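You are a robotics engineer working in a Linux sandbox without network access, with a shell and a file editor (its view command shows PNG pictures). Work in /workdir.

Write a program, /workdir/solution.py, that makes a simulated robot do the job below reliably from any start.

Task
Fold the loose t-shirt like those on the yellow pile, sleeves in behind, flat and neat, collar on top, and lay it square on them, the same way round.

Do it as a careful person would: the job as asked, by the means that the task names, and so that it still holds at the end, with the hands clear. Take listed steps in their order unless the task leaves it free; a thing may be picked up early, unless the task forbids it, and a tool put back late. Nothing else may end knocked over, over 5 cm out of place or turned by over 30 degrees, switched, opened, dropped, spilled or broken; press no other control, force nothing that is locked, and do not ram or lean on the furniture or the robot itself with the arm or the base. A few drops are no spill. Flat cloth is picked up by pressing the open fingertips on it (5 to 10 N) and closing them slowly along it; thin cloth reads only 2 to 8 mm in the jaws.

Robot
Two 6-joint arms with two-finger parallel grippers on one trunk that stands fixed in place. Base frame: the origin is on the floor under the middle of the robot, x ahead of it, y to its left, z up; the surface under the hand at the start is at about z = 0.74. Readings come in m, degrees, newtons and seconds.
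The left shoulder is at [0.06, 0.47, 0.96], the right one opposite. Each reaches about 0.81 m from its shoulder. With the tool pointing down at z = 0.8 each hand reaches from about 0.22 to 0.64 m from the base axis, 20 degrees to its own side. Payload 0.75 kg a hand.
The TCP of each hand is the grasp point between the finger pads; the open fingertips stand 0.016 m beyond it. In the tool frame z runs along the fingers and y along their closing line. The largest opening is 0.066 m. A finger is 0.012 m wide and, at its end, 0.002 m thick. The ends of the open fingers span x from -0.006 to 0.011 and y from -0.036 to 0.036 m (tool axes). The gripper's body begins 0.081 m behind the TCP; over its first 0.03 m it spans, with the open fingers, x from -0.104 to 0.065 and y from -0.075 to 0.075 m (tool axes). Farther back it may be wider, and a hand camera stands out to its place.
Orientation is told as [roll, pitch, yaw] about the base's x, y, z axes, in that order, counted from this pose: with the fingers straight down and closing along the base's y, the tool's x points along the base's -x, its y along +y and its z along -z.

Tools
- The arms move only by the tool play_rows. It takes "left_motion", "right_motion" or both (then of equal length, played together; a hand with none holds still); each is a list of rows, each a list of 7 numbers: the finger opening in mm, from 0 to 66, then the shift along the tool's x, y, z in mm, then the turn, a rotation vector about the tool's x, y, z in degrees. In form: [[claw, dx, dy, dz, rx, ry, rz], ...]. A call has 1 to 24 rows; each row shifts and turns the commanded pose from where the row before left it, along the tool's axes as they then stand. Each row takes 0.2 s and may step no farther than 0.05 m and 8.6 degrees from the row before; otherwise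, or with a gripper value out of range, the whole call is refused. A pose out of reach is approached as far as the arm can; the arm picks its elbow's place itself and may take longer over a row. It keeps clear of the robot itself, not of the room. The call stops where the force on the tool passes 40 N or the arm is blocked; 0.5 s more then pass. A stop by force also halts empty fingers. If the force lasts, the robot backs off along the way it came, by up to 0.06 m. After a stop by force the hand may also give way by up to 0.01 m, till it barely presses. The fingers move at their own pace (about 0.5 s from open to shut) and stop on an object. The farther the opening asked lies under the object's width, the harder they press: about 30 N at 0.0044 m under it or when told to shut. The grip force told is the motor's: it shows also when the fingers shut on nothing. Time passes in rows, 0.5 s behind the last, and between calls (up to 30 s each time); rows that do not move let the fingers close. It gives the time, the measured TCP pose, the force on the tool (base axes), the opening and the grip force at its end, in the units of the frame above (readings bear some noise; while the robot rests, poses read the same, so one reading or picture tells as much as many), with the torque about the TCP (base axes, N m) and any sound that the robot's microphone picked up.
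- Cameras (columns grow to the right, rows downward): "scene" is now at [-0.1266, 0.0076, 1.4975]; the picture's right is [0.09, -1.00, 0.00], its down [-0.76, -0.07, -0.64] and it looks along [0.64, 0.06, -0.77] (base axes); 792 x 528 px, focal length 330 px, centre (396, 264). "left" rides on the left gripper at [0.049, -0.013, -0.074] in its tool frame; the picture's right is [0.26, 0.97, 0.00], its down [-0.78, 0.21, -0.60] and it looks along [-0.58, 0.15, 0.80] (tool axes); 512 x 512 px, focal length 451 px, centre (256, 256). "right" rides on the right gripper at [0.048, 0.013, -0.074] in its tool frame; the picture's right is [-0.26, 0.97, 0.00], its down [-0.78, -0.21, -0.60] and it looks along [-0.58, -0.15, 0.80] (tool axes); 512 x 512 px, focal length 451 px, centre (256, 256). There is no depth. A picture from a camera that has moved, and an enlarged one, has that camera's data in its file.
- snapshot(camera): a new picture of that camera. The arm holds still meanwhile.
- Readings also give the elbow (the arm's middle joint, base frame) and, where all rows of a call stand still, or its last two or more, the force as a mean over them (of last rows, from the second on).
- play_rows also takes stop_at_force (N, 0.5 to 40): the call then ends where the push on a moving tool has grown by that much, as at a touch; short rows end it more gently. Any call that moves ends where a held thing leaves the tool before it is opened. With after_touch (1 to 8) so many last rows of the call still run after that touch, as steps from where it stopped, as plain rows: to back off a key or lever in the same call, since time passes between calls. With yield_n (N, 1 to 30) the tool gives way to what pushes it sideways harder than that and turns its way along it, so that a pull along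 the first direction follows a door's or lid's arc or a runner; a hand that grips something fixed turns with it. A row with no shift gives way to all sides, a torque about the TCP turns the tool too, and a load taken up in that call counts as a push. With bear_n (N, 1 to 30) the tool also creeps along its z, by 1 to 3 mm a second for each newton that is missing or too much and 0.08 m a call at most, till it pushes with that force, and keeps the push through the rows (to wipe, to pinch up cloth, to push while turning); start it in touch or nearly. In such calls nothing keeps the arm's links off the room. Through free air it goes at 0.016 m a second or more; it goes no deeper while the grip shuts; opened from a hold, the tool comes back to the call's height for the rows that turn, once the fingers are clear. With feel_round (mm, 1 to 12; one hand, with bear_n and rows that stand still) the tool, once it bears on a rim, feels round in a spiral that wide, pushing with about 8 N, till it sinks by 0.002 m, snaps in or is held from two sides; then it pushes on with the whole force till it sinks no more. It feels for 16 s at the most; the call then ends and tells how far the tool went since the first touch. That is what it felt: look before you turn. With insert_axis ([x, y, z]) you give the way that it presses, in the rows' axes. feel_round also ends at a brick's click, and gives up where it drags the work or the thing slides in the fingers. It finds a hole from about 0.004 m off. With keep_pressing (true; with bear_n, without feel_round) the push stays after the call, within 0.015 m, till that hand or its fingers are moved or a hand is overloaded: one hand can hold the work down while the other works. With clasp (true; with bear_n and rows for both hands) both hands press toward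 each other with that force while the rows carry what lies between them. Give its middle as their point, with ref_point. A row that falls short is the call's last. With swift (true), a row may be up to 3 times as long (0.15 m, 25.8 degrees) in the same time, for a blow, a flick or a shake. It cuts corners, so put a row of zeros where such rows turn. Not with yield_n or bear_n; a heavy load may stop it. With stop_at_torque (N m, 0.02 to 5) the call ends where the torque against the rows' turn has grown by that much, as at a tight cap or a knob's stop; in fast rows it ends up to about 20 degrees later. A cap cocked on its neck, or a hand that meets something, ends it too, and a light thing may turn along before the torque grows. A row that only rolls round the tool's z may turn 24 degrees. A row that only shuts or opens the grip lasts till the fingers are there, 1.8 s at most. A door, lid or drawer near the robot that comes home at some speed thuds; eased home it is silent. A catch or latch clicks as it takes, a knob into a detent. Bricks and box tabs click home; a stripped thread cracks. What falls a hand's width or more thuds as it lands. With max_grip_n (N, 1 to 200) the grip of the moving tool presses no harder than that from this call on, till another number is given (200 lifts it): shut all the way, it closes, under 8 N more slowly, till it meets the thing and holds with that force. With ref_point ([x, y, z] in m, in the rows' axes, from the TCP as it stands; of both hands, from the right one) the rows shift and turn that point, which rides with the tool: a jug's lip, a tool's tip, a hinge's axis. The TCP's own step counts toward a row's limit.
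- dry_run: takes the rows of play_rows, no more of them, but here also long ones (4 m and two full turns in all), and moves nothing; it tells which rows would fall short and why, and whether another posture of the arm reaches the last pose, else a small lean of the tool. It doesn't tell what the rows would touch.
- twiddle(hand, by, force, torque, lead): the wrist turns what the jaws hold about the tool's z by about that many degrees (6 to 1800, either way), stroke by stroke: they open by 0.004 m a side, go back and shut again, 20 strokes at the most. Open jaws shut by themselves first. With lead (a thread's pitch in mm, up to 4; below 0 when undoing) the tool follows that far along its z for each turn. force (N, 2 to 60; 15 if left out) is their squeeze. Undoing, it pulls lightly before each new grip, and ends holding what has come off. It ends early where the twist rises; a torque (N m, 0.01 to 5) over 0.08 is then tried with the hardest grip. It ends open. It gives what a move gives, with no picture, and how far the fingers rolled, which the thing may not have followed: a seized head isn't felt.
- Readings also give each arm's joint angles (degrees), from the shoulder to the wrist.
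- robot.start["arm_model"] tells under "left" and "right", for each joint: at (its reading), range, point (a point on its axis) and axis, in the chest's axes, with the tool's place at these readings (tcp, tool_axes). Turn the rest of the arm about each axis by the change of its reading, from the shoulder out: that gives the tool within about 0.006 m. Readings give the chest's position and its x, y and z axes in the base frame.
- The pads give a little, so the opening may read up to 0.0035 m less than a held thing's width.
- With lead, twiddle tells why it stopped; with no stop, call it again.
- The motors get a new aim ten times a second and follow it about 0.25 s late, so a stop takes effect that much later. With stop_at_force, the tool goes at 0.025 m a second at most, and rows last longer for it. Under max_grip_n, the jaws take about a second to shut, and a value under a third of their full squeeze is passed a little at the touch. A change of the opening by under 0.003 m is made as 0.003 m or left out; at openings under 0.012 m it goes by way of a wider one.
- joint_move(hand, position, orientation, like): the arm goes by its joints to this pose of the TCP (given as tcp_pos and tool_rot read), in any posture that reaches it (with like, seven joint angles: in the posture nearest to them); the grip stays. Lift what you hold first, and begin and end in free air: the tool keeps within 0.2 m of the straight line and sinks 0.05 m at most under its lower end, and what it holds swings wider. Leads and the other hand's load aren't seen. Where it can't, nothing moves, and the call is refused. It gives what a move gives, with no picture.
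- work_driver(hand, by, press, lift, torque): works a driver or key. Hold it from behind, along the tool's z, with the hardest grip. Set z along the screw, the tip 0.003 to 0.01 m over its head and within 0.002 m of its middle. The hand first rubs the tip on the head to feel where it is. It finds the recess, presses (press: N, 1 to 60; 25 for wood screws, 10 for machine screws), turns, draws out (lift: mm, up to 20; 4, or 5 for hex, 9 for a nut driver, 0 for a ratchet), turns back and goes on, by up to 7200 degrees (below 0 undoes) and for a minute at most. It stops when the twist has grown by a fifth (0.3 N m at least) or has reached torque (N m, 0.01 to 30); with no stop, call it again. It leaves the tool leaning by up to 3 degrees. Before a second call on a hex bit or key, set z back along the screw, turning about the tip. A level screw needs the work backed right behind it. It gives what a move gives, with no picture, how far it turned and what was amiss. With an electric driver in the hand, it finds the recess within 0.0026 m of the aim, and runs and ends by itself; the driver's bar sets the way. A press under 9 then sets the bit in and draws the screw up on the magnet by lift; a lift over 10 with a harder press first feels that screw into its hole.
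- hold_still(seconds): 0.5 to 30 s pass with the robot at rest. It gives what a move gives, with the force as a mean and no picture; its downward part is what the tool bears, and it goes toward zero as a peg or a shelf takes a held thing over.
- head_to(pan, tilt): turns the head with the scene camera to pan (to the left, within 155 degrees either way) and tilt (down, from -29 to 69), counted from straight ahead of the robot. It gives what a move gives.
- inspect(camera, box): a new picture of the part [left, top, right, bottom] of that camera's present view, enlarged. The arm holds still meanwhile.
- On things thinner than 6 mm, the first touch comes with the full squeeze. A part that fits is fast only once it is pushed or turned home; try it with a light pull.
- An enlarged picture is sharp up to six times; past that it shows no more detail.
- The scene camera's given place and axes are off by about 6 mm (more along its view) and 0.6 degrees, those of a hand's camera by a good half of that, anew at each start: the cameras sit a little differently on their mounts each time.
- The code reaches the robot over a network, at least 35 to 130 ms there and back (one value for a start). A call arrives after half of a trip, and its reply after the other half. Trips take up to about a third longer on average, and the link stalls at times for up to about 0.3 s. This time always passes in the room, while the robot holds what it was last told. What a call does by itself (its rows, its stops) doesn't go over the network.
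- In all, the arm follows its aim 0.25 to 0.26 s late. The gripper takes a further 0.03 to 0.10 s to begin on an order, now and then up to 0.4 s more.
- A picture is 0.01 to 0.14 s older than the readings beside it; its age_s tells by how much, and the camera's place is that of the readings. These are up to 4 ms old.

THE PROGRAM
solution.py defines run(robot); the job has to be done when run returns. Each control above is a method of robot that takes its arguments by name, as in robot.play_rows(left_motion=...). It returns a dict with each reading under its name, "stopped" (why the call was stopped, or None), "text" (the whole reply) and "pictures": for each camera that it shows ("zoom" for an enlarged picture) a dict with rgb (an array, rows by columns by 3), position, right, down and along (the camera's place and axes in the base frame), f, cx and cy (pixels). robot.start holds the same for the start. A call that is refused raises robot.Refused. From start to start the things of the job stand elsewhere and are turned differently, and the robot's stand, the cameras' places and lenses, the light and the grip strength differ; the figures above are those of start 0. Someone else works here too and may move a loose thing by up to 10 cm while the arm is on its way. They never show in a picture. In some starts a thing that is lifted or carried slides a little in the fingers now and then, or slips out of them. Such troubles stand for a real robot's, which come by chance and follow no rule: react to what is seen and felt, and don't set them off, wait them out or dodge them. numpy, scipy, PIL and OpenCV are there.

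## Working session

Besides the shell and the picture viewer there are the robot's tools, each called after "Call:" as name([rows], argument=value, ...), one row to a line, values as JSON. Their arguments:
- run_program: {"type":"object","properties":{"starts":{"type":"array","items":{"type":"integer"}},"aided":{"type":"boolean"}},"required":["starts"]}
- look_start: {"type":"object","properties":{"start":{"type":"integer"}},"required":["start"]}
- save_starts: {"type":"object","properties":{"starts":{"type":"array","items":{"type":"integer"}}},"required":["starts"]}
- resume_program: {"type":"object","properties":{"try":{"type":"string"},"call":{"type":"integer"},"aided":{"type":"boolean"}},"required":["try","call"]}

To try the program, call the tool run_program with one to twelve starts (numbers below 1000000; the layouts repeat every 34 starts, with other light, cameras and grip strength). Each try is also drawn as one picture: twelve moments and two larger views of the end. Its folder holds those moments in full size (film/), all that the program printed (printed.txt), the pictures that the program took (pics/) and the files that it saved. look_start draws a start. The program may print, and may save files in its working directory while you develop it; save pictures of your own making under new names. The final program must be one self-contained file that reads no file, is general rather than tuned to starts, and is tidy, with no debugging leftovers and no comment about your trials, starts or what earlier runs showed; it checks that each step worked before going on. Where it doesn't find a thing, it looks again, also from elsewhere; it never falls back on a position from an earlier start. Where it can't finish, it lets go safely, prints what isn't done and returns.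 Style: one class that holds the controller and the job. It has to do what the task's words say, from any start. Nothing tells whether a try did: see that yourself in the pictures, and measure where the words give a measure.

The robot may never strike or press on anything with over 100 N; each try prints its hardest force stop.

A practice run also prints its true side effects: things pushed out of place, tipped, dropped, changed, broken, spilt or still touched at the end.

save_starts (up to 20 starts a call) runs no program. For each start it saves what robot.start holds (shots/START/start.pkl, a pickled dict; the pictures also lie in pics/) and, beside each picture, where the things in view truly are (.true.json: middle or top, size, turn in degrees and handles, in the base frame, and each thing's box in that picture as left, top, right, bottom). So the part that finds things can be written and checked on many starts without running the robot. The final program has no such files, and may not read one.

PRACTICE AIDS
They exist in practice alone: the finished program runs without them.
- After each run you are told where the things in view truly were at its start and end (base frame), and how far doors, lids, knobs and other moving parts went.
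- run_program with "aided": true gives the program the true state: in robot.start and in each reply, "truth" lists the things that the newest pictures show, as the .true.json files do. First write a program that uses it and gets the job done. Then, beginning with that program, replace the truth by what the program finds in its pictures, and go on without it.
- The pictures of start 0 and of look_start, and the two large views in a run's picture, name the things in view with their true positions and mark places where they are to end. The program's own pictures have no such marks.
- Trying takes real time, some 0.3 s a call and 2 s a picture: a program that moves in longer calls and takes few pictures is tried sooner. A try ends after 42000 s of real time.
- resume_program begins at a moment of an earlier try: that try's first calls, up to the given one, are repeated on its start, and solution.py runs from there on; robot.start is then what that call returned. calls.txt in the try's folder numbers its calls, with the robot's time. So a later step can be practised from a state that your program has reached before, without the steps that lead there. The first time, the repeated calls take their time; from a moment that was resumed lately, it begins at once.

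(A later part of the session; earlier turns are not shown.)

View /workdir/view/a.png

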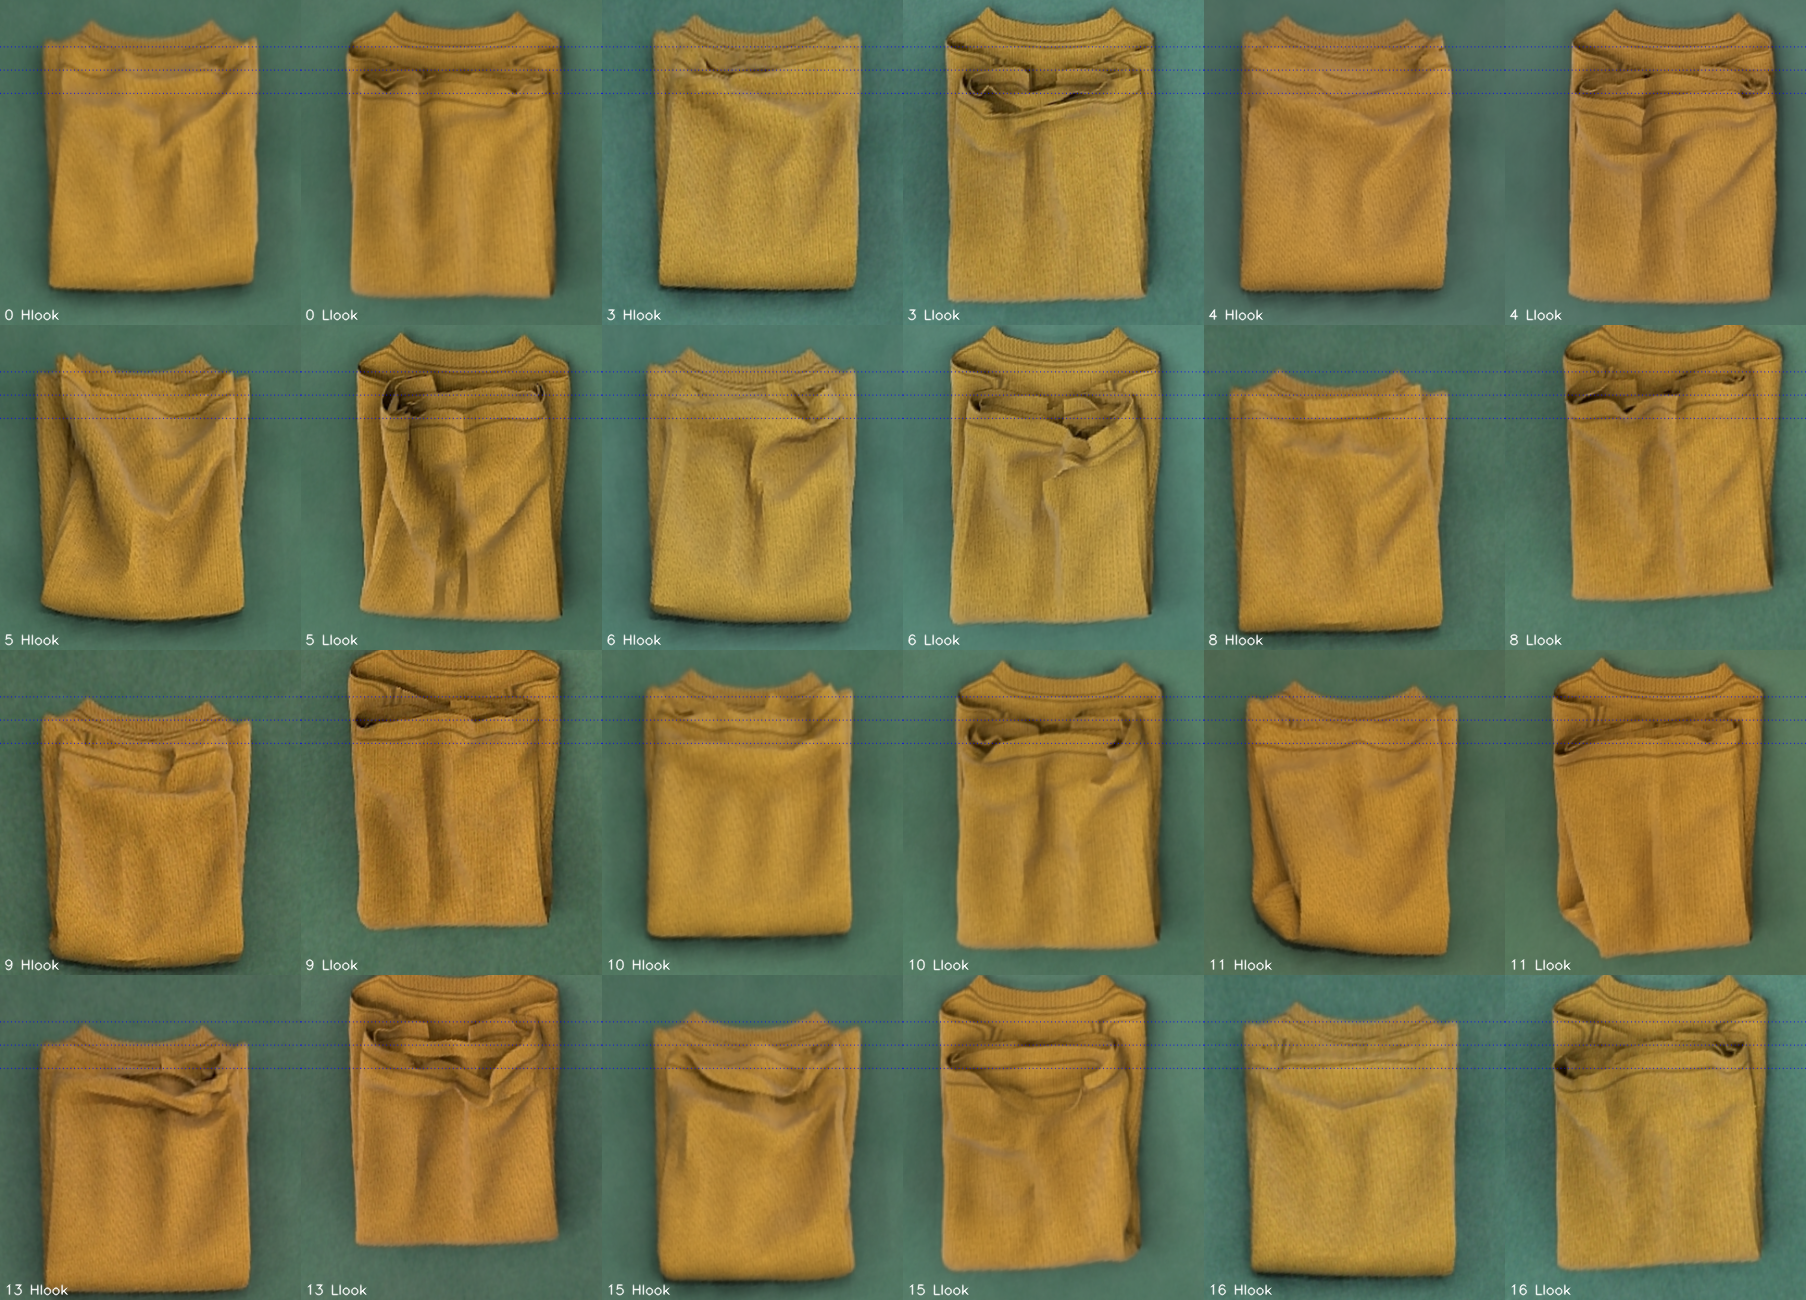

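```bash
cd /workdir/dev; for s in 11 5 0; do awk '/#### step fold_in_half/{p=1} /#### step lay_on/{exit} p&&/^(corner|aim|tips|lift|folded|drawn|length)|^  #/{print}' ../runs/018_start$s/log.txt | tail -15 | cut -c1-170; echo; done; python3 rows.py 018 330 11,5,0 Hlook:-2@0.48,0,0.745,0.27 Hpressed_left:-1 Hpinched_left:-1 Hheld:0@0.42,0,0.8,0.22 Hheld:1@0.48,0,0.76,0.17 Hlook:-1@0.48,0,0.76,0.17 6
```

```text
aim left 30 [ 4.  32.5] [ 1.9 44. ] 1.0
tips left -0.008999999999999973 [  3.498 -10.902   0.   ]
aim right 76 [-2.4 14. ] [-4.1  4.9] 1.0
tips right -0.00499999999999997 [-4.198  6.88   0.   ]
  #73 n=5 l:[0.284 0.051 0.747] e=[ 5 -3  9] F=[-1  2  4] g=34.8 r:[ 0.277 -0.053  0.75 ] e=[ 7  4 12] F=[ -3 -12  16] g=36.3 
  #76 n=8 l:[0.284 0.05  0.748] e=[ 5 -4  9] F=[0 2 7] g=8.4 r:[ 0.277 -0.053  0.75 ] e=[7 4 9] F=[1 0 7] g=7.2 
  #79 n=10 l:[0.293 0.058 0.927] e=[ -6   3 -14] F=[ 0 -1 -3] g=7.2 r:[ 0.292 -0.059  0.927] e=[ -3  -2 -14] F=[ 1  0 -4] g=3.6 
drawn 0.22588678286182254 (np.float64(-0.10874725741480616), np.float64(0.12134953261854894), np.float64(0.0074737312772430314))
  #81 n=14 l:[0.511 0.067 0.784] e=[-4 -2  3] F=[-6  4  2] g=7.2 r:[ 0.507 -0.04   0.788] e=[-4  3  7] F=[-6 -4  2] g=3.6 
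length (np.float64(-0.11482933650203628), np.float64(0.12027502549721776), np.float64(0.008825948253771303)) 0.23617886912058522
  #83 n=1 l:[0.518 0.067 0.784] e=[-4 -3  3] F=[-7  4  1] g=7.2 r:[ 0.516 -0.039  0.787] e=[-2  3  6] F=[-8 -5  1] g=3.6 
length (np.float64(-0.1138746327381478), np.float64(0.12037201962450206), np.float64(0.008780464442307706)) 0.23522416535669674
  #85 n=6 l:[0.536 0.07  0.84 ] e=[ -8   0 -21] F=[-2  0 -3] g=32.1 r:[ 0.533 -0.042  0.836] e=[ -7   0 -25] F=[ 0  0 -2] g=31.8 
  #86 n=13 l:[0.281 0.488 1.038] e=[ 1 -2 -7] F=[ 1 -1 -2] g=38.1 r:[ 0.302 -0.299  1.033] e=[ 2  1 -2] F=[4 3 2] g=37.8 
folded [0.482 0.017 0.067] [ -98.9   80.3 -118.3  -80.1  104.3  -92.   112.9   91.7]

  #66 n=16 l:[0.286 0.486 1.039] e=[ 6 -4 -6] F=[4 0 1] g=38.0 r:[ 0.302 -0.296  1.03 ] e=[ 2  4 -5] F=[4 3 1] g=38.2 
folded [0.488 0.018 3.065] [-215.1   78.5 -217.1  -78.5  212.2  -88.7  220.    88.8]
  #68 n=13 l:[0.277 0.068 0.771] e=[2 0 4] F=[-2  3  2] g=35.0 r:[ 0.289 -0.066  0.773] e=[2 0 6] F=[-2 -3  2] g=35.2 
tips left -0.013999999999999978 [ -4.585 -16.268   0.   ]
aim right 79 [-10.2   0.8] [ -9.3 -13. ] 1.0
tips right 3.469446951953614e-17 [-10.114   1.461   0.   ]
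  #72 n=5 l:[0.28  0.053 0.746] e=[ 7 -3  9] F=[ 0 -1  2] g=35.0 r:[ 0.279 -0.051  0.746] e=[5 4 8] F=[0 1 2] g=35.2 
  #75 n=8 l:[0.278 0.052 0.746] e=[ 5 -4  8] F=[ 0 -1  5] g=4.7 r:[ 0.278 -0.051  0.745] e=[4 5 8] F=[ 0 -1  5] g=4.6 
  #78 n=10 l:[0.292 0.061 0.928] e=[ -3   3 -13] F=[ 0  0 -4] g=4.6 r:[ 0.294 -0.055  0.927] e=[ -2   0 -14] F=[-2  0 -4] g=4.4 
drawn 0.22910870884004791 (np.float64(-0.10702269146668093), np.float64(0.12731252518993424), np.float64(-0.0002792706838728662))
  #80 n=14 l:[0.514 0.067 0.785] e=[-3 -2  4] F=[-6  4  2] g=4.6 r:[ 0.517 -0.042  0.785] e=[-2  1  4] F=[-7 -4  2] g=4.6 
length (np.float64(-0.10809334755699242), np.float64(0.11913915965879596), np.float64(7.538051055409889e-05)) 0.23540587274692665
  #82 n=6 l:[0.534 0.069 0.836] e=[ -5  -1 -25] F=[-1  0 -3] g=31.5 r:[ 0.537 -0.042  0.836] e=[ -4   0 -25] F=[-1  0 -3] g=32.5 
  #83 n=13 l:[0.285 0.491 1.039] e=[ 5  1 -6] F=[4 1 0] g=37.6 r:[ 0.304 -0.296  1.03 ] e=[ 4  4 -5] F=[4 3 1] g=38.6 
folded [0.49  0.02  1.276] [-105.2   82.6 -109.8  -82.6  106.2  -91.2  108.8   91.2]

aim right 82 [-0.8 12. ] [-6.   4.5] 1.0
tips right -0.00499999999999997 [-6.001  6.973  0.   ]
  #67 n=5 l:[0.287 0.064 0.746] e=[ 5 -3  8] F=[0 1 4] g=35.3 r:[ 0.292 -0.044  0.75 ] e=[ 4  6 13] F=[-4 -4 12] g=35.3 
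  #70 n=8 l:[0.286 0.063 0.746] e=[ 4 -4  9] F=[0 0 9] g=4.2 r:[ 0.293 -0.042  0.751] e=[ 5  8 10] F=[-1 -1  5] g=3.8 
  #73 n=10 l:[0.302 0.069 0.927] e=[ -3   1 -14] F=[ 0  1 -4] g=4.2 r:[ 0.307 -0.052  0.925] e=[ -3  -2 -16] F=[-1  0 -4] g=3.8 
drawn 0.2241448303249362 (np.float64(-0.09127615741477449), np.float64(0.13553001265970005), np.float64(0.00308551753548212))
  #75 n=14 l:[0.529 0.07  0.785] e=[-4 -1  4] F=[-6  5  2] g=4.2 r:[ 0.534 -0.045  0.785] e=[-4  2  4] F=[-8 -5  2] g=3.8 
length (np.float64(-0.10340883535184041), np.float64(0.1269684952367321), np.float64(0.0028132922474857977)) 0.23893884801154047
  #77 n=2 l:[0.545 0.069 0.784] e=[-3 -3  3] F=[-8  4  2] g=4.2 r:[ 0.549 -0.043  0.784] e=[-3  3  3] F=[-10  -5   1] g=3.8 
length (np.float64(-0.10133122328193267), np.float64(0.12746835349714694), np.float64(0.0027747823806674246)) 0.23686123594163272
  #79 n=2 l:[0.555 0.068 0.784] e=[-2 -4  3] F=[-8  5  1] g=4.2 r:[ 0.558 -0.043  0.783] e=[-4  3  2] F=[-11  -6   2] g=3.8 
length (np.float64(-0.09449616493559052), np.float64(0.1351609779531334), np.float64(0.004376766077092593)) 0.23002617759529057
  #81 n=6 l:[0.572 0.072 0.831] e=[ -7   0 -30] F=[ 0  0 -2] g=32.2 r:[ 0.577 -0.046  0.831] e=[ -6   0 -30] F=[-2 -1 -2] g=31.8 
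  #82 n=13 l:[0.283 0.486 1.043] e=[ 3 -4 -2] F=[4 0 1] g=38.1 r:[ 0.305 -0.298  1.032] e=[ 5  2 -3] F=[5 3 1] g=37.8 
folded [0.514 0.01  3.332] [-111.5   87.  -107.   -87.   107.8  -91.   110.8   91.1]
```

View /workdir/view/a.png

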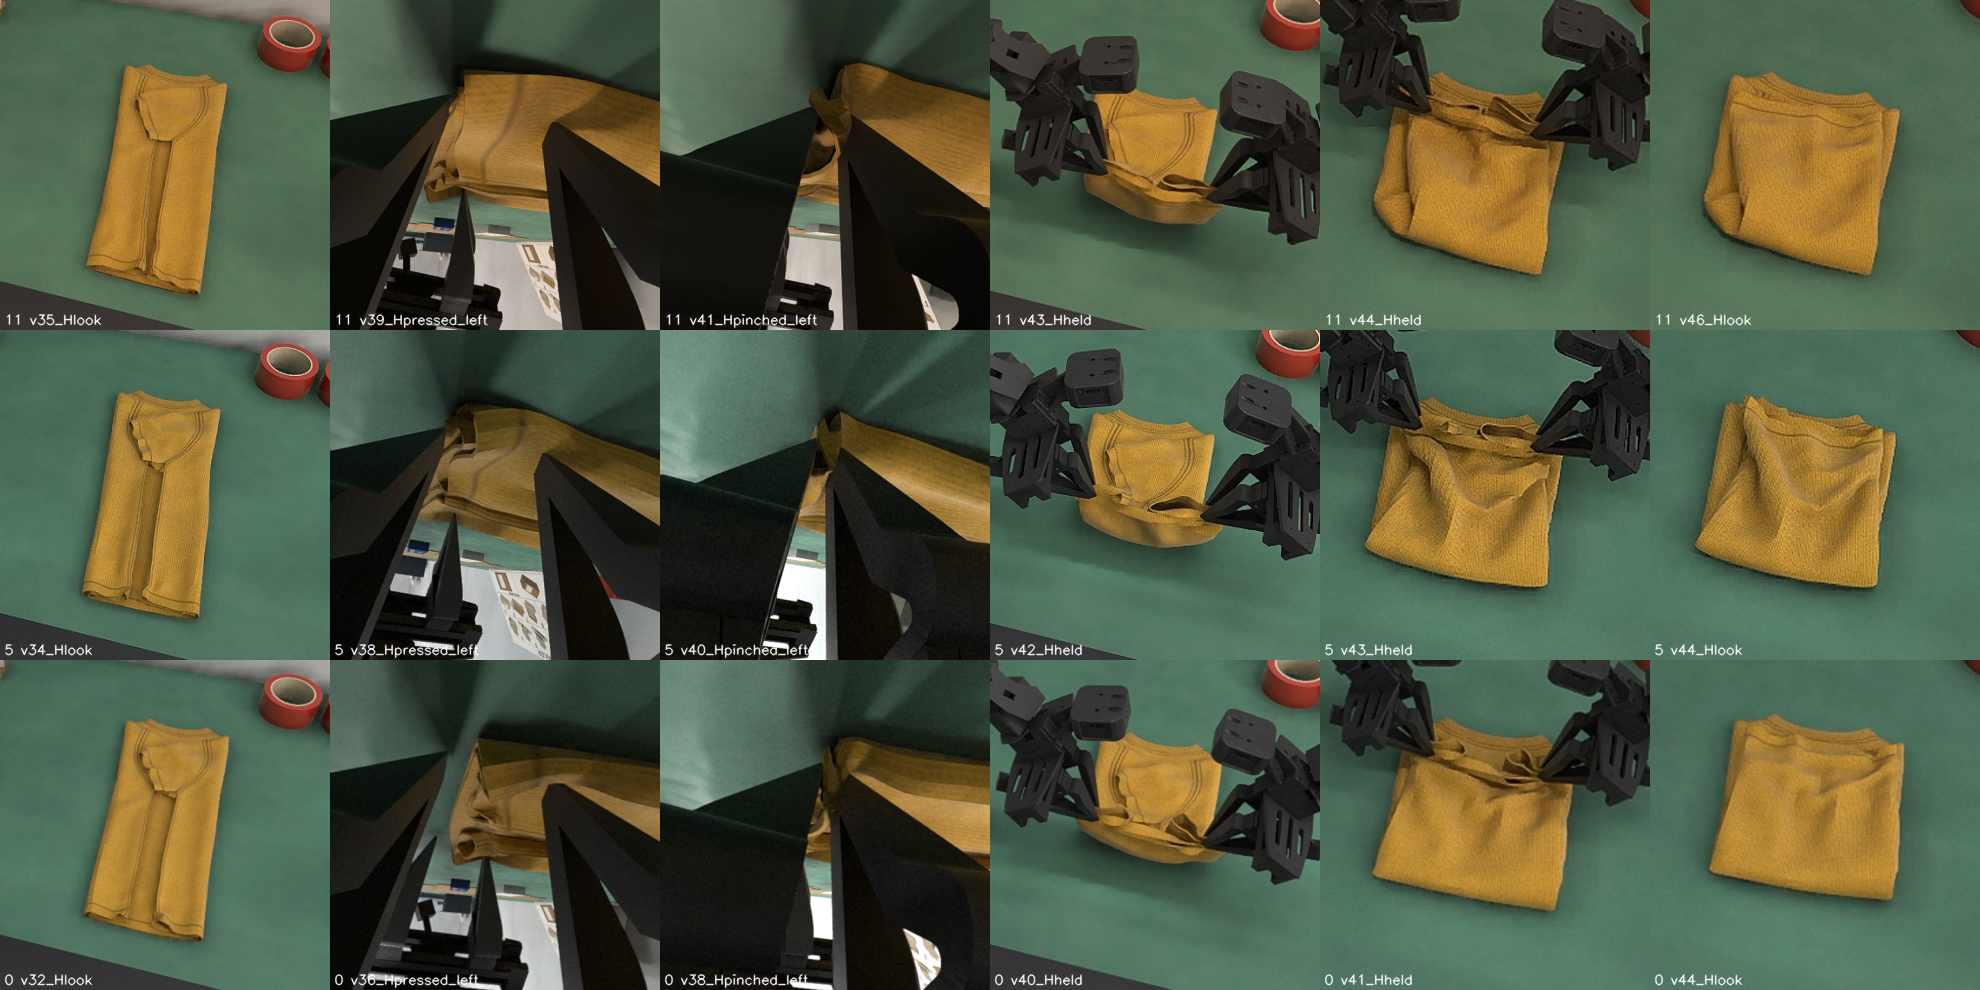

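```bash
cd /workdir/dev; wc -l core.py job.py; cat core.py
```

```text
  361 core.py
  715 job.py
 1076 total
"""Fold the loose t-shirt and lay it on the pile of folded ones."""
from dataclasses import dataclass
from itertools import permutations

import cv2
import numpy as np
from scipy.optimize import least_squares
from scipy.spatial import cKDTree
from scipy.spatial.transform import Rotation

HANDS = ("left", "right")
SIDE = {"left": 1, "right": -1}
SHOULDER = {"left": np.array([0.06, 0.47, 0.96]), "right": np.array([0.06, -0.47, 0.96])}
UP = np.array([0.0, 0.0, 1.0])
DOWNWARD = np.diag([-1.0, 1.0, -1.0])   # tool axes with the fingers straight down
TIP = np.array([0.004, 0.0, 0.016])     # the fingertips' middle, in tool axes
TABLE = 0.741


# Geometry. A frame is (x, y, yaw) on the table; in it, u runs along the yaw and v to its left.

def heading(deg):
    return np.array([np.cos(np.radians(deg)), np.sin(np.radians(deg)), 0.0])


def spin(deg):
    c, s, _ = heading(deg)
    return np.array([[c, -s], [s, c]])


def unit(v):
    return v / np.linalg.norm(v)


def flat(p, height=0.0):
    return np.array([p[0], p[1], TABLE + height])


def place(frame, u, v, height=0.0):
    return flat(np.asarray(frame[:2]) + spin(frame[2]) @ [u, v], height)


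def local(frame, points):
    return (np.asarray(points)[..., :2] - frame[:2]) @ spin(frame[2])


def curve(points, share):
    """A point of the Bezier curve with these control points."""
    while len(points) > 1:
        points = [a + share * (b - a) for a, b in zip(points, points[1:])]
    return points[0]


def veer(frame, length, swing):
    """The frame after it has gone sideways, to its left, along an arc."""
    chord = length * np.sinc(swing / 360) * heading(frame[2] + 90 + swing / 2)
    return frame + chord + swing * UP


def first_arc(frame, goal):
    """Length and swing of the first of up to three gentle arcs that take a frame sideways to the goal."""
    count = min(int(np.hypot(*(goal - frame)[:2]) / 0.125) + 1, 3)

    def misfit(x):
        end, cramped = frame, []
        for length, bend in x.reshape(-1, 2):
            end = veer(end, length, 560 * bend * length)
            cramped.append(2 * max(0.18 - place(end, -0.04, -0.225)[0], 0))     # the pushing hand, by the trunk
        return np.r_[(end - goal) * [1, 1, 0.001], cramped, 0.002 * x[1::2], 0.1 * np.diff(x[::2])]

    length, bend = least_squares(misfit, [0.08, 0] * count, bounds=([0, -1] * count, [0.16, 1] * count)).x[:2]
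    return length, 560 * bend * length


def turn(axis, deg):
    return Rotation.from_rotvec(unit(np.asarray(axis, float)) * np.radians(deg)).as_matrix()


def twist(a, b):
    """The rotation vector, in a's axes, that takes orientation a to b."""
    return Rotation.from_matrix(a.T @ b).as_rotvec()


def blend(a, b, share):
    return a @ Rotation.from_rotvec(twist(a, b) * share).as_matrix()


def tool(yaw, lean=0.0):
    """Fingers down, closing across the yaw and leaning so that they point along it."""
    return turn(UP, yaw) @ turn([0, 1, 0], -lean) @ DOWNWARD


def away(hand, point):
    return unit(flat(point) - flat(SHOULDER[hand]))


def give(hand, point):
    """How far a hand is sent beyond what it touches to press on it lightly; a stretched arm is softer."""
    return np.interp(np.linalg.norm(flat(point) - flat(SHOULDER[hand])), [0.38, 0.68], [0.007, 0.013])


def reaches(hand, tip, axes):
    wrist = tip - axes @ TIP - 0.2 * axes[:, 2] - SHOULDER[hand]
    out, up = np.hypot(*wrist[:2]), wrist[2]
    if up > 0.156 * out:
        return np.hypot(out, up) < 0.595
    return out < 0.3 or np.hypot(out - 0.302, up - 0.047) < 0.293


def within_reach(hand, tip, axes):
    """The pose, leaned away from the shoulder as far as it takes to reach it, or else drawn in."""
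    hinge = np.cross(tip - SHOULDER[hand], UP)
    while not reaches(hand, tip, axes) and -axes[2, 2] > np.cos(np.radians(57)):
        axes = turn(hinge, 1) @ axes
    tries = (tip - back * away(hand, tip) for back in np.arange(0, 0.15, 0.003))
    return next((t for t in tries if reaches(hand, t, axes)), tip), axes


def level(hand, tip, yaw, least=0):
    """A tool with both fingertips at one height that leans along its yaw as far as it takes to reach."""
    way = 1 if least else np.sign((tip - SHOULDER[hand]) @ heading(yaw))
    tries = [tool(yaw, way * deg) for deg in range(least, 48)]
    return next((t for t in tries if reaches(hand, tip + 0.014 * away(hand, tip), t)), tries[-1])


# Pictures

def project(pic, points):
    d = np.asarray(points, float) - pic["position"]
    uv = np.stack([d @ pic["right"], d @ pic["down"]], -1) / (d @ pic["along"])[..., None]
    return pic["f"] * uv + [pic["cx"], pic["cy"]]


def ground(pic, uv, z):
    uv = (np.asarray(uv, float) - [pic["cx"], pic["cy"]]) / pic["f"]
    ray = pic["along"] + uv[..., :1] * pic["right"] + uv[..., 1:] * pic["down"]
    return pic["position"] + ray * (z - pic["position"][2]) / np.minimum(ray[..., 2:], -1e-3)


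def colours(rgb):
    """Masks of yellow cloth and of the green table."""
    r, g, b = cv2.split(cv2.GaussianBlur(rgb.astype(np.float32), (0, 0), 1.0) + 1)
    yellow = (b < 0.52 * r) & (b < 0.68 * g) & (g > 0.55 * r) & (g < 0.97 * r)
    green = (g > 1.12 * r) & (g > 0.95 * b)
    lit = np.maximum(r, g)
    bright = np.percentile(lit[yellow | green], 70) if (yellow | green).any() else 255
    return yellow & (lit > 0.4 * bright), green & (lit > 0.25 * bright)


def border(pic, z):
    """Points where cloth meets bare table, on the plane at height z."""
    k = np.ones((3, 3), np.uint8)
    yellow, green = (cv2.morphologyEx(m.astype(np.uint8), cv2.MORPH_OPEN, k, iterations=2)
                     for m in colours(pic["rgb"]))
    v, u = np.nonzero((yellow - cv2.erode(yellow, k)) & cv2.dilate(green, k, iterations=6))
    points = ground(pic, np.stack([u, v], -1), z)[:, :2]
    return points[np.unique(np.round(points / 0.002), axis=0, return_index=True)[1]]


def outlines(pic, without=None, cell=0.002):
    """The silhouettes of the yellow things on the table, the largest first; a known one can be left out."""
    origin = np.array([0.14, -0.5])
    x, y = np.meshgrid(np.arange(origin[0], 0.9, cell), np.arange(origin[1], 0.8, cell))
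    uv = project(pic, np.stack([x, y, np.full_like(x, TABLE)], -1)).astype(np.float32)
    mask = cv2.remap(colours(pic["rgb"])[0].astype(np.float32), uv[..., 0], uv[..., 1], cv2.INTER_LINEAR)
    mask = cv2.morphologyEx((mask > 0.5).astype(np.uint8), cv2.MORPH_CLOSE, np.ones((3, 3), np.uint8))
    if without is not None:
        for thickness in (cv2.FILLED, 5):
            cv2.drawContours(mask, [np.round((without - origin) / cell).astype(np.int32)], 0, 0, thickness)
    found = [c[:, 0] * cell + origin for c in cv2.findContours(mask, cv2.RETR_EXTERNAL, cv2.CHAIN_APPROX_NONE)[0]]
    return sorted((c for c in found if area(c) > 0.015), key=area, reverse=True)


def find_print(pic, centre, z, cell=0.002):
    """The middle of the print on a shirt's front near this place, or None."""
    steps = np.arange(-0.09, 0.09, cell)
    x, y = np.meshgrid(centre[0] + steps, centre[1] + steps)
    uv = project(pic, np.stack([x, y, np.full_like(x, z)], -1)).astype(np.float32)
    rgb = cv2.remap(pic["rgb"], uv[..., 0], uv[..., 1], cv2.INTER_LINEAR)
    yellow, green = colours(rgb)
    if yellow.mean() < 0.3:
        return None
    ink = ~yellow & ~green & (rgb.max(2) > 0.75 * np.median(rgb.max(2)[yellow]))
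    ink = cv2.morphologyEx(ink.astype(np.uint8), cv2.MORPH_OPEN, np.ones((3, 3), np.uint8))
    _, _, stats, middles = cv2.connectedComponentsWithStats(ink)
    sizes = stats[1:, cv2.CC_STAT_AREA] * cell ** 2
    if not len(sizes) or not 0.0005 < sizes.max() < 0.006:
        return None
    return centre[:2] + steps[0] + middles[1 + sizes.argmax()] * cell


def find_fold(pic, frame, mark, z):
    """The line u(v) of the shirt's edge below its print: where it meets a shadow or the table. Or None."""
    u, v = np.meshgrid(mark[0] - np.arange(0.04, 0.125, 0.001), mark[1] + np.r_[-60:-22:2, 22:60:2] / 1000)
    points = np.stack([u, v], -1) @ spin(frame[2]).T + frame[:2]
    uv = project(pic, np.dstack([points, np.full_like(u, z)])).astype(np.float32)
    red = cv2.remap(cv2.GaussianBlur(pic["rgb"][..., 0].astype(np.float32), (0, 0), 1.0), uv[..., 0], uv[..., 1],
                    cv2.INTER_LINEAR)
    drop = red[:, 4:] / np.maximum(red[:, :-4], 1)
    edges = (drop < 0.84) & (red[:, 4:] < 0.7 * np.median(red[:, :15], axis=1, keepdims=True))
    u, v = u[0, 2 + edges.argmax(1)][edges.any(1)], v[edges.any(1), 0]
    if len(u) < 20:
        return None
    line = fit_line(v, u)
    return line if (np.abs(np.polyval(line, v) - u) < 0.005).sum() >= 20 else None


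def area(outline):
    return cv2.contourArea(outline.astype(np.float32))


def centroid(outline):
    m = cv2.moments(outline.astype(np.float32) * 1000)
    return np.array([m["m10"], m["m01"]]) / m["m00"] / 1000


def distances(points, others):
    return cKDTree(others).query(points)[0]


def measure_shirt(outline):
    """The frame (hem's middle, toward the collar) and the measures of a shirt that lies open."""
    middle = centroid(outline)
    tree = cKDTree(outline - middle)

    def lopsided(yaw):
        mirrored = ((outline[::3] - middle) @ spin(yaw) * [1, -1]) @ spin(yaw).T
        return np.minimum(tree.query(mirrored)[0], 0.03).mean()

    yaw = min(np.arange(0, 180, 2.0), key=lopsided)
    yaw = min(np.arange(yaw - 2, yaw + 2, 0.25), key=lopsided)
    uv = (outline - middle) @ spin(yaw)
    if uv[np.argmax(np.abs(uv[:, 1])), 0] < 0:
        yaw, uv = yaw - 180, -uv
    hem = np.median(uv[(uv[:, 0] < 0) & (np.abs(uv[:, 1]) < 0.1), 0])
    uv = uv - [hem, 0]
    length = uv[:, 0].max()
    half = np.median(np.abs(uv[np.abs(uv[:, 0] / length - 0.28) < 0.18, 1]))
    cuff = np.mean([uv[np.argmax(s * uv[:, 1] + 0.25 * uv[:, 0])] * [1, s] for s in (1, -1)], 0)
    frame = np.r_[middle + spin(yaw) @ [hem, 0], yaw]
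    return frame, dict(outline=uv, length=length, half=half, cuff=cuff, lopsided=lopsided(yaw))


def register(model, points, about, span, swing=6.0, tol=0.004):
    """The shift and the turn about a point that lay the model on the points, and the gaps that are left."""
    tree, seen = cKDTree(model - about), points - about

    def gaps(x):
        return tree.query((seen - x[:2]) @ spin(x[2]))[0]

    def cost(x):
        return np.minimum(gaps(x), 2 * tol).mean()

    grid = np.arange(-span, span + 1e-6, 0.004)
    starts = (np.array([x, y, a]) for x in grid for y in grid for a in np.arange(-swing, swing + 0.1, 6.0))
    best = min(starts, key=lambda x: cost(x) + 0.01 * np.hypot(*x[:2]))
    steps = np.array([[3, 0, 0], [0, 3, 0], [0, 0, 3000], [2, 2, 0], [2, -2, 0]]) / 1000
    for scale in (1, 0.5, 0.25, 0.12):
        for _ in range(10):
            better = min([best, *(best + scale * steps), *(best - scale * steps)], key=cost)
            if better is best:
                break
            best = better
    return best[:2], best[2], gaps(best)


def fit_line(a, b):
    line = np.array([0.0, np.median(b)])
    for tol in (0.03, 0.015, 0.008, 0.004):
        line = np.polyfit(a, b, 1, w=1 / (1 + ((b - np.polyval(line, a)) / tol) ** 2))
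    return line


def fit_corners(outline, yaw):
    """Corners (back left, back right, front right, front left) and yaw of a four-sided outline."""
    middle = centroid(outline)
    for _ in range(2):
        uv = (outline - middle) @ spin(yaw)
        low, high = np.percentile(uv, [4, 96], axis=0)
        n = (2 * uv - low - high) / (high - low)
        sides = [fit_line(*uv[(s * n[:, 1] > 0.3) & (np.abs(n[:, 0]) < 0.78)].T) for s in (1, -1)]
        ends = [fit_line(*uv[(s * n[:, 0] > 0.3) & (np.abs(n[:, 1]) < 0.7)].T[::-1]) for s in (-1, 1)]
        corners = []
        for side, end in ((sides[0], ends[0]), (sides[1], ends[0]), (sides[1], ends[1]), (sides[0], ends[1])):
            u = (end[0] * side[1] + end[1]) / (1 - end[0] * side[0])
            corners.append(middle + spin(yaw) @ [u, np.polyval(side, u)])
        yaw += np.degrees(np.arctan((sides[0][0] + sides[1][0]) / 2))
    return np.array(corners), yaw


def box_gaps(eye, outline, frame, size):
    """How far the outline's points lie outside the silhouette of a box on the table."""
    length, width, height = size
    foot = np.array([place(frame, u * length, v * width)[:2] for u in (-0.5, 0.5) for v in (-0.5, 0.5)])
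    top = eye[:2] + (foot - eye[:2]) * (eye[2] - TABLE) / (eye[2] - TABLE - height)
    points = np.vstack([foot, top])
    hull = points[cv2.convexHull(points.astype(np.float32), returnPoints=False)[:, 0]]
    edges = np.roll(hull, -1, 0) - hull
    normals = edges[:, ::-1] * [1, -1] / np.linalg.norm(edges, axis=1)[:, None]
    return (outline @ normals.T - (hull * normals).sum(1)).max(1)


def fit_box(eye, outline, size=None, about=0.0):
    """The frame, with a yaw about this one, and the size of the box whose silhouette is the outline."""
    middle = centroid(outline)
    guess = np.array([0.19, 0.17, 0.063] if size is None else size)
    trust = 2.0 if size is None else 30.0
    normals = (np.roll(outline, -5, 0) - np.roll(outline, 5, 0))[:, ::-1] * [1, -1]
    normals *= np.sign(((outline - middle) * normals).sum(1, keepdims=True))
    foot = normals @ unit(eye[:2] - middle) > 0.2 * np.linalg.norm(normals, axis=1)
    weights = np.where(foot, 1.0, 0.3)

    def misfit(x):
        return np.r_[(weights * box_gaps(eye, outline, x[:3] * [1, 1, 300], x[3:]))[::2], (x[3:] - guess) * trust]

    fits = [least_squares(misfit, np.r_[middle, yaw / 300, guess], loss="soft_l1", f_scale=0.003)
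            for yaw in (-60, -20, 20, 60)]
    best = min(fits, key=lambda fit: fit.cost)
    (x, y, yaw), size = best.x[:3] * [1, 1, 300], best.x[3:]
    if size[0] < size[1]:
        yaw, size = yaw + 90, size[[1, 0, 2]]
    return np.array([x, y, (yaw - about + 45) % 90 - 45 + about]), size


def mount_error(pic, tip, axes, gap):
    """How far right and down a hand camera sits off its stated place, by where the fingertips show."""
    r, g, b = cv2.split(cv2.GaussianBlur(pic["rgb"].astype(np.float32), (0, 0), 1.2))
    tint = np.maximum(r, g) - np.minimum(r, b)
    corners = np.array([tip + axes @ [0.007, s * gap / 2, 0.0] for s in (-1, 1)])
    offsets = []
    for uv, way in zip(project(pic, corners), ([0.6, -0.8], [-0.6, -0.8])):
        left, top = np.maximum(uv.astype(int) - 45, 0)
        patch = tint[top:top + 90, left:left + 90]
        if not patch.size:
            return None
        low, middle, high = np.percentile(patch, [2, 45, 80])
        finger = (patch < low + 0.4 * (high - low)).astype(np.uint8)
        finger = np.argwhere(cv2.morphologyEx(finger, cv2.MORPH_OPEN, np.ones((3, 3), np.uint8)))[:, ::-1]
        if len(finger) < 50 or middle < low + 0.6 * (high - low):
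            return None
        offsets.append(finger[np.argmax(finger @ way)] + [left, top] - uv)
    if np.linalg.norm(offsets[0] - offsets[1]) > 20 or np.abs(offsets).max() > 43:
        return None
    return -np.mean(offsets, 0) * ((tip - pic["position"]) @ pic["along"]) / pic["f"]


def find_tip(pic, tip, axes):
    """How far ahead of its reading, the way it leans, the head camera shows the near fingertip; or None."""
    way = unit(axes[:, 2] * [1, 1, 0])
    ahead, back = np.meshgrid(np.arange(-0.04, 0.035, 0.001), np.arange(-0.005, 0.06, 0.001) * np.sign(way[1]))
    uv = project(pic, tip + ahead[..., None] * way + back[..., None] * np.cross(UP, way)).astype(np.float32)
    smooth = cv2.GaussianBlur(pic["rgb"].astype(np.float32), (0, 0), 0.8) + 4
    masks = colours(pic["rgb"][::4, ::4])
    if not all(mask.any() for mask in masks):
        return None
    cloth, table = (np.median(smooth[::4, ::4][mask], 0) for mask in masks)
    r, g, b = cv2.split(cv2.remap(smooth, uv[..., 0], uv[..., 1], cv2.INTER_LINEAR))
    grey = (g / r < (table[1] / table[0]) ** 0.6) & (r / b < (cloth[0] / cloth[2]) ** 0.4) & (r < 0.5 * cloth[0])
    labels = cv2.connectedComponents(cv2.morphologyEx(grey.astype(np.uint8), cv2.MORPH_OPEN, np.ones((5, 5))))[1]
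    finger = np.isin(labels, np.setdiff1d(labels[:, 0], 0))
    return ahead[finger].max() if finger.any() and not finger[:, -5:].any() else None
```

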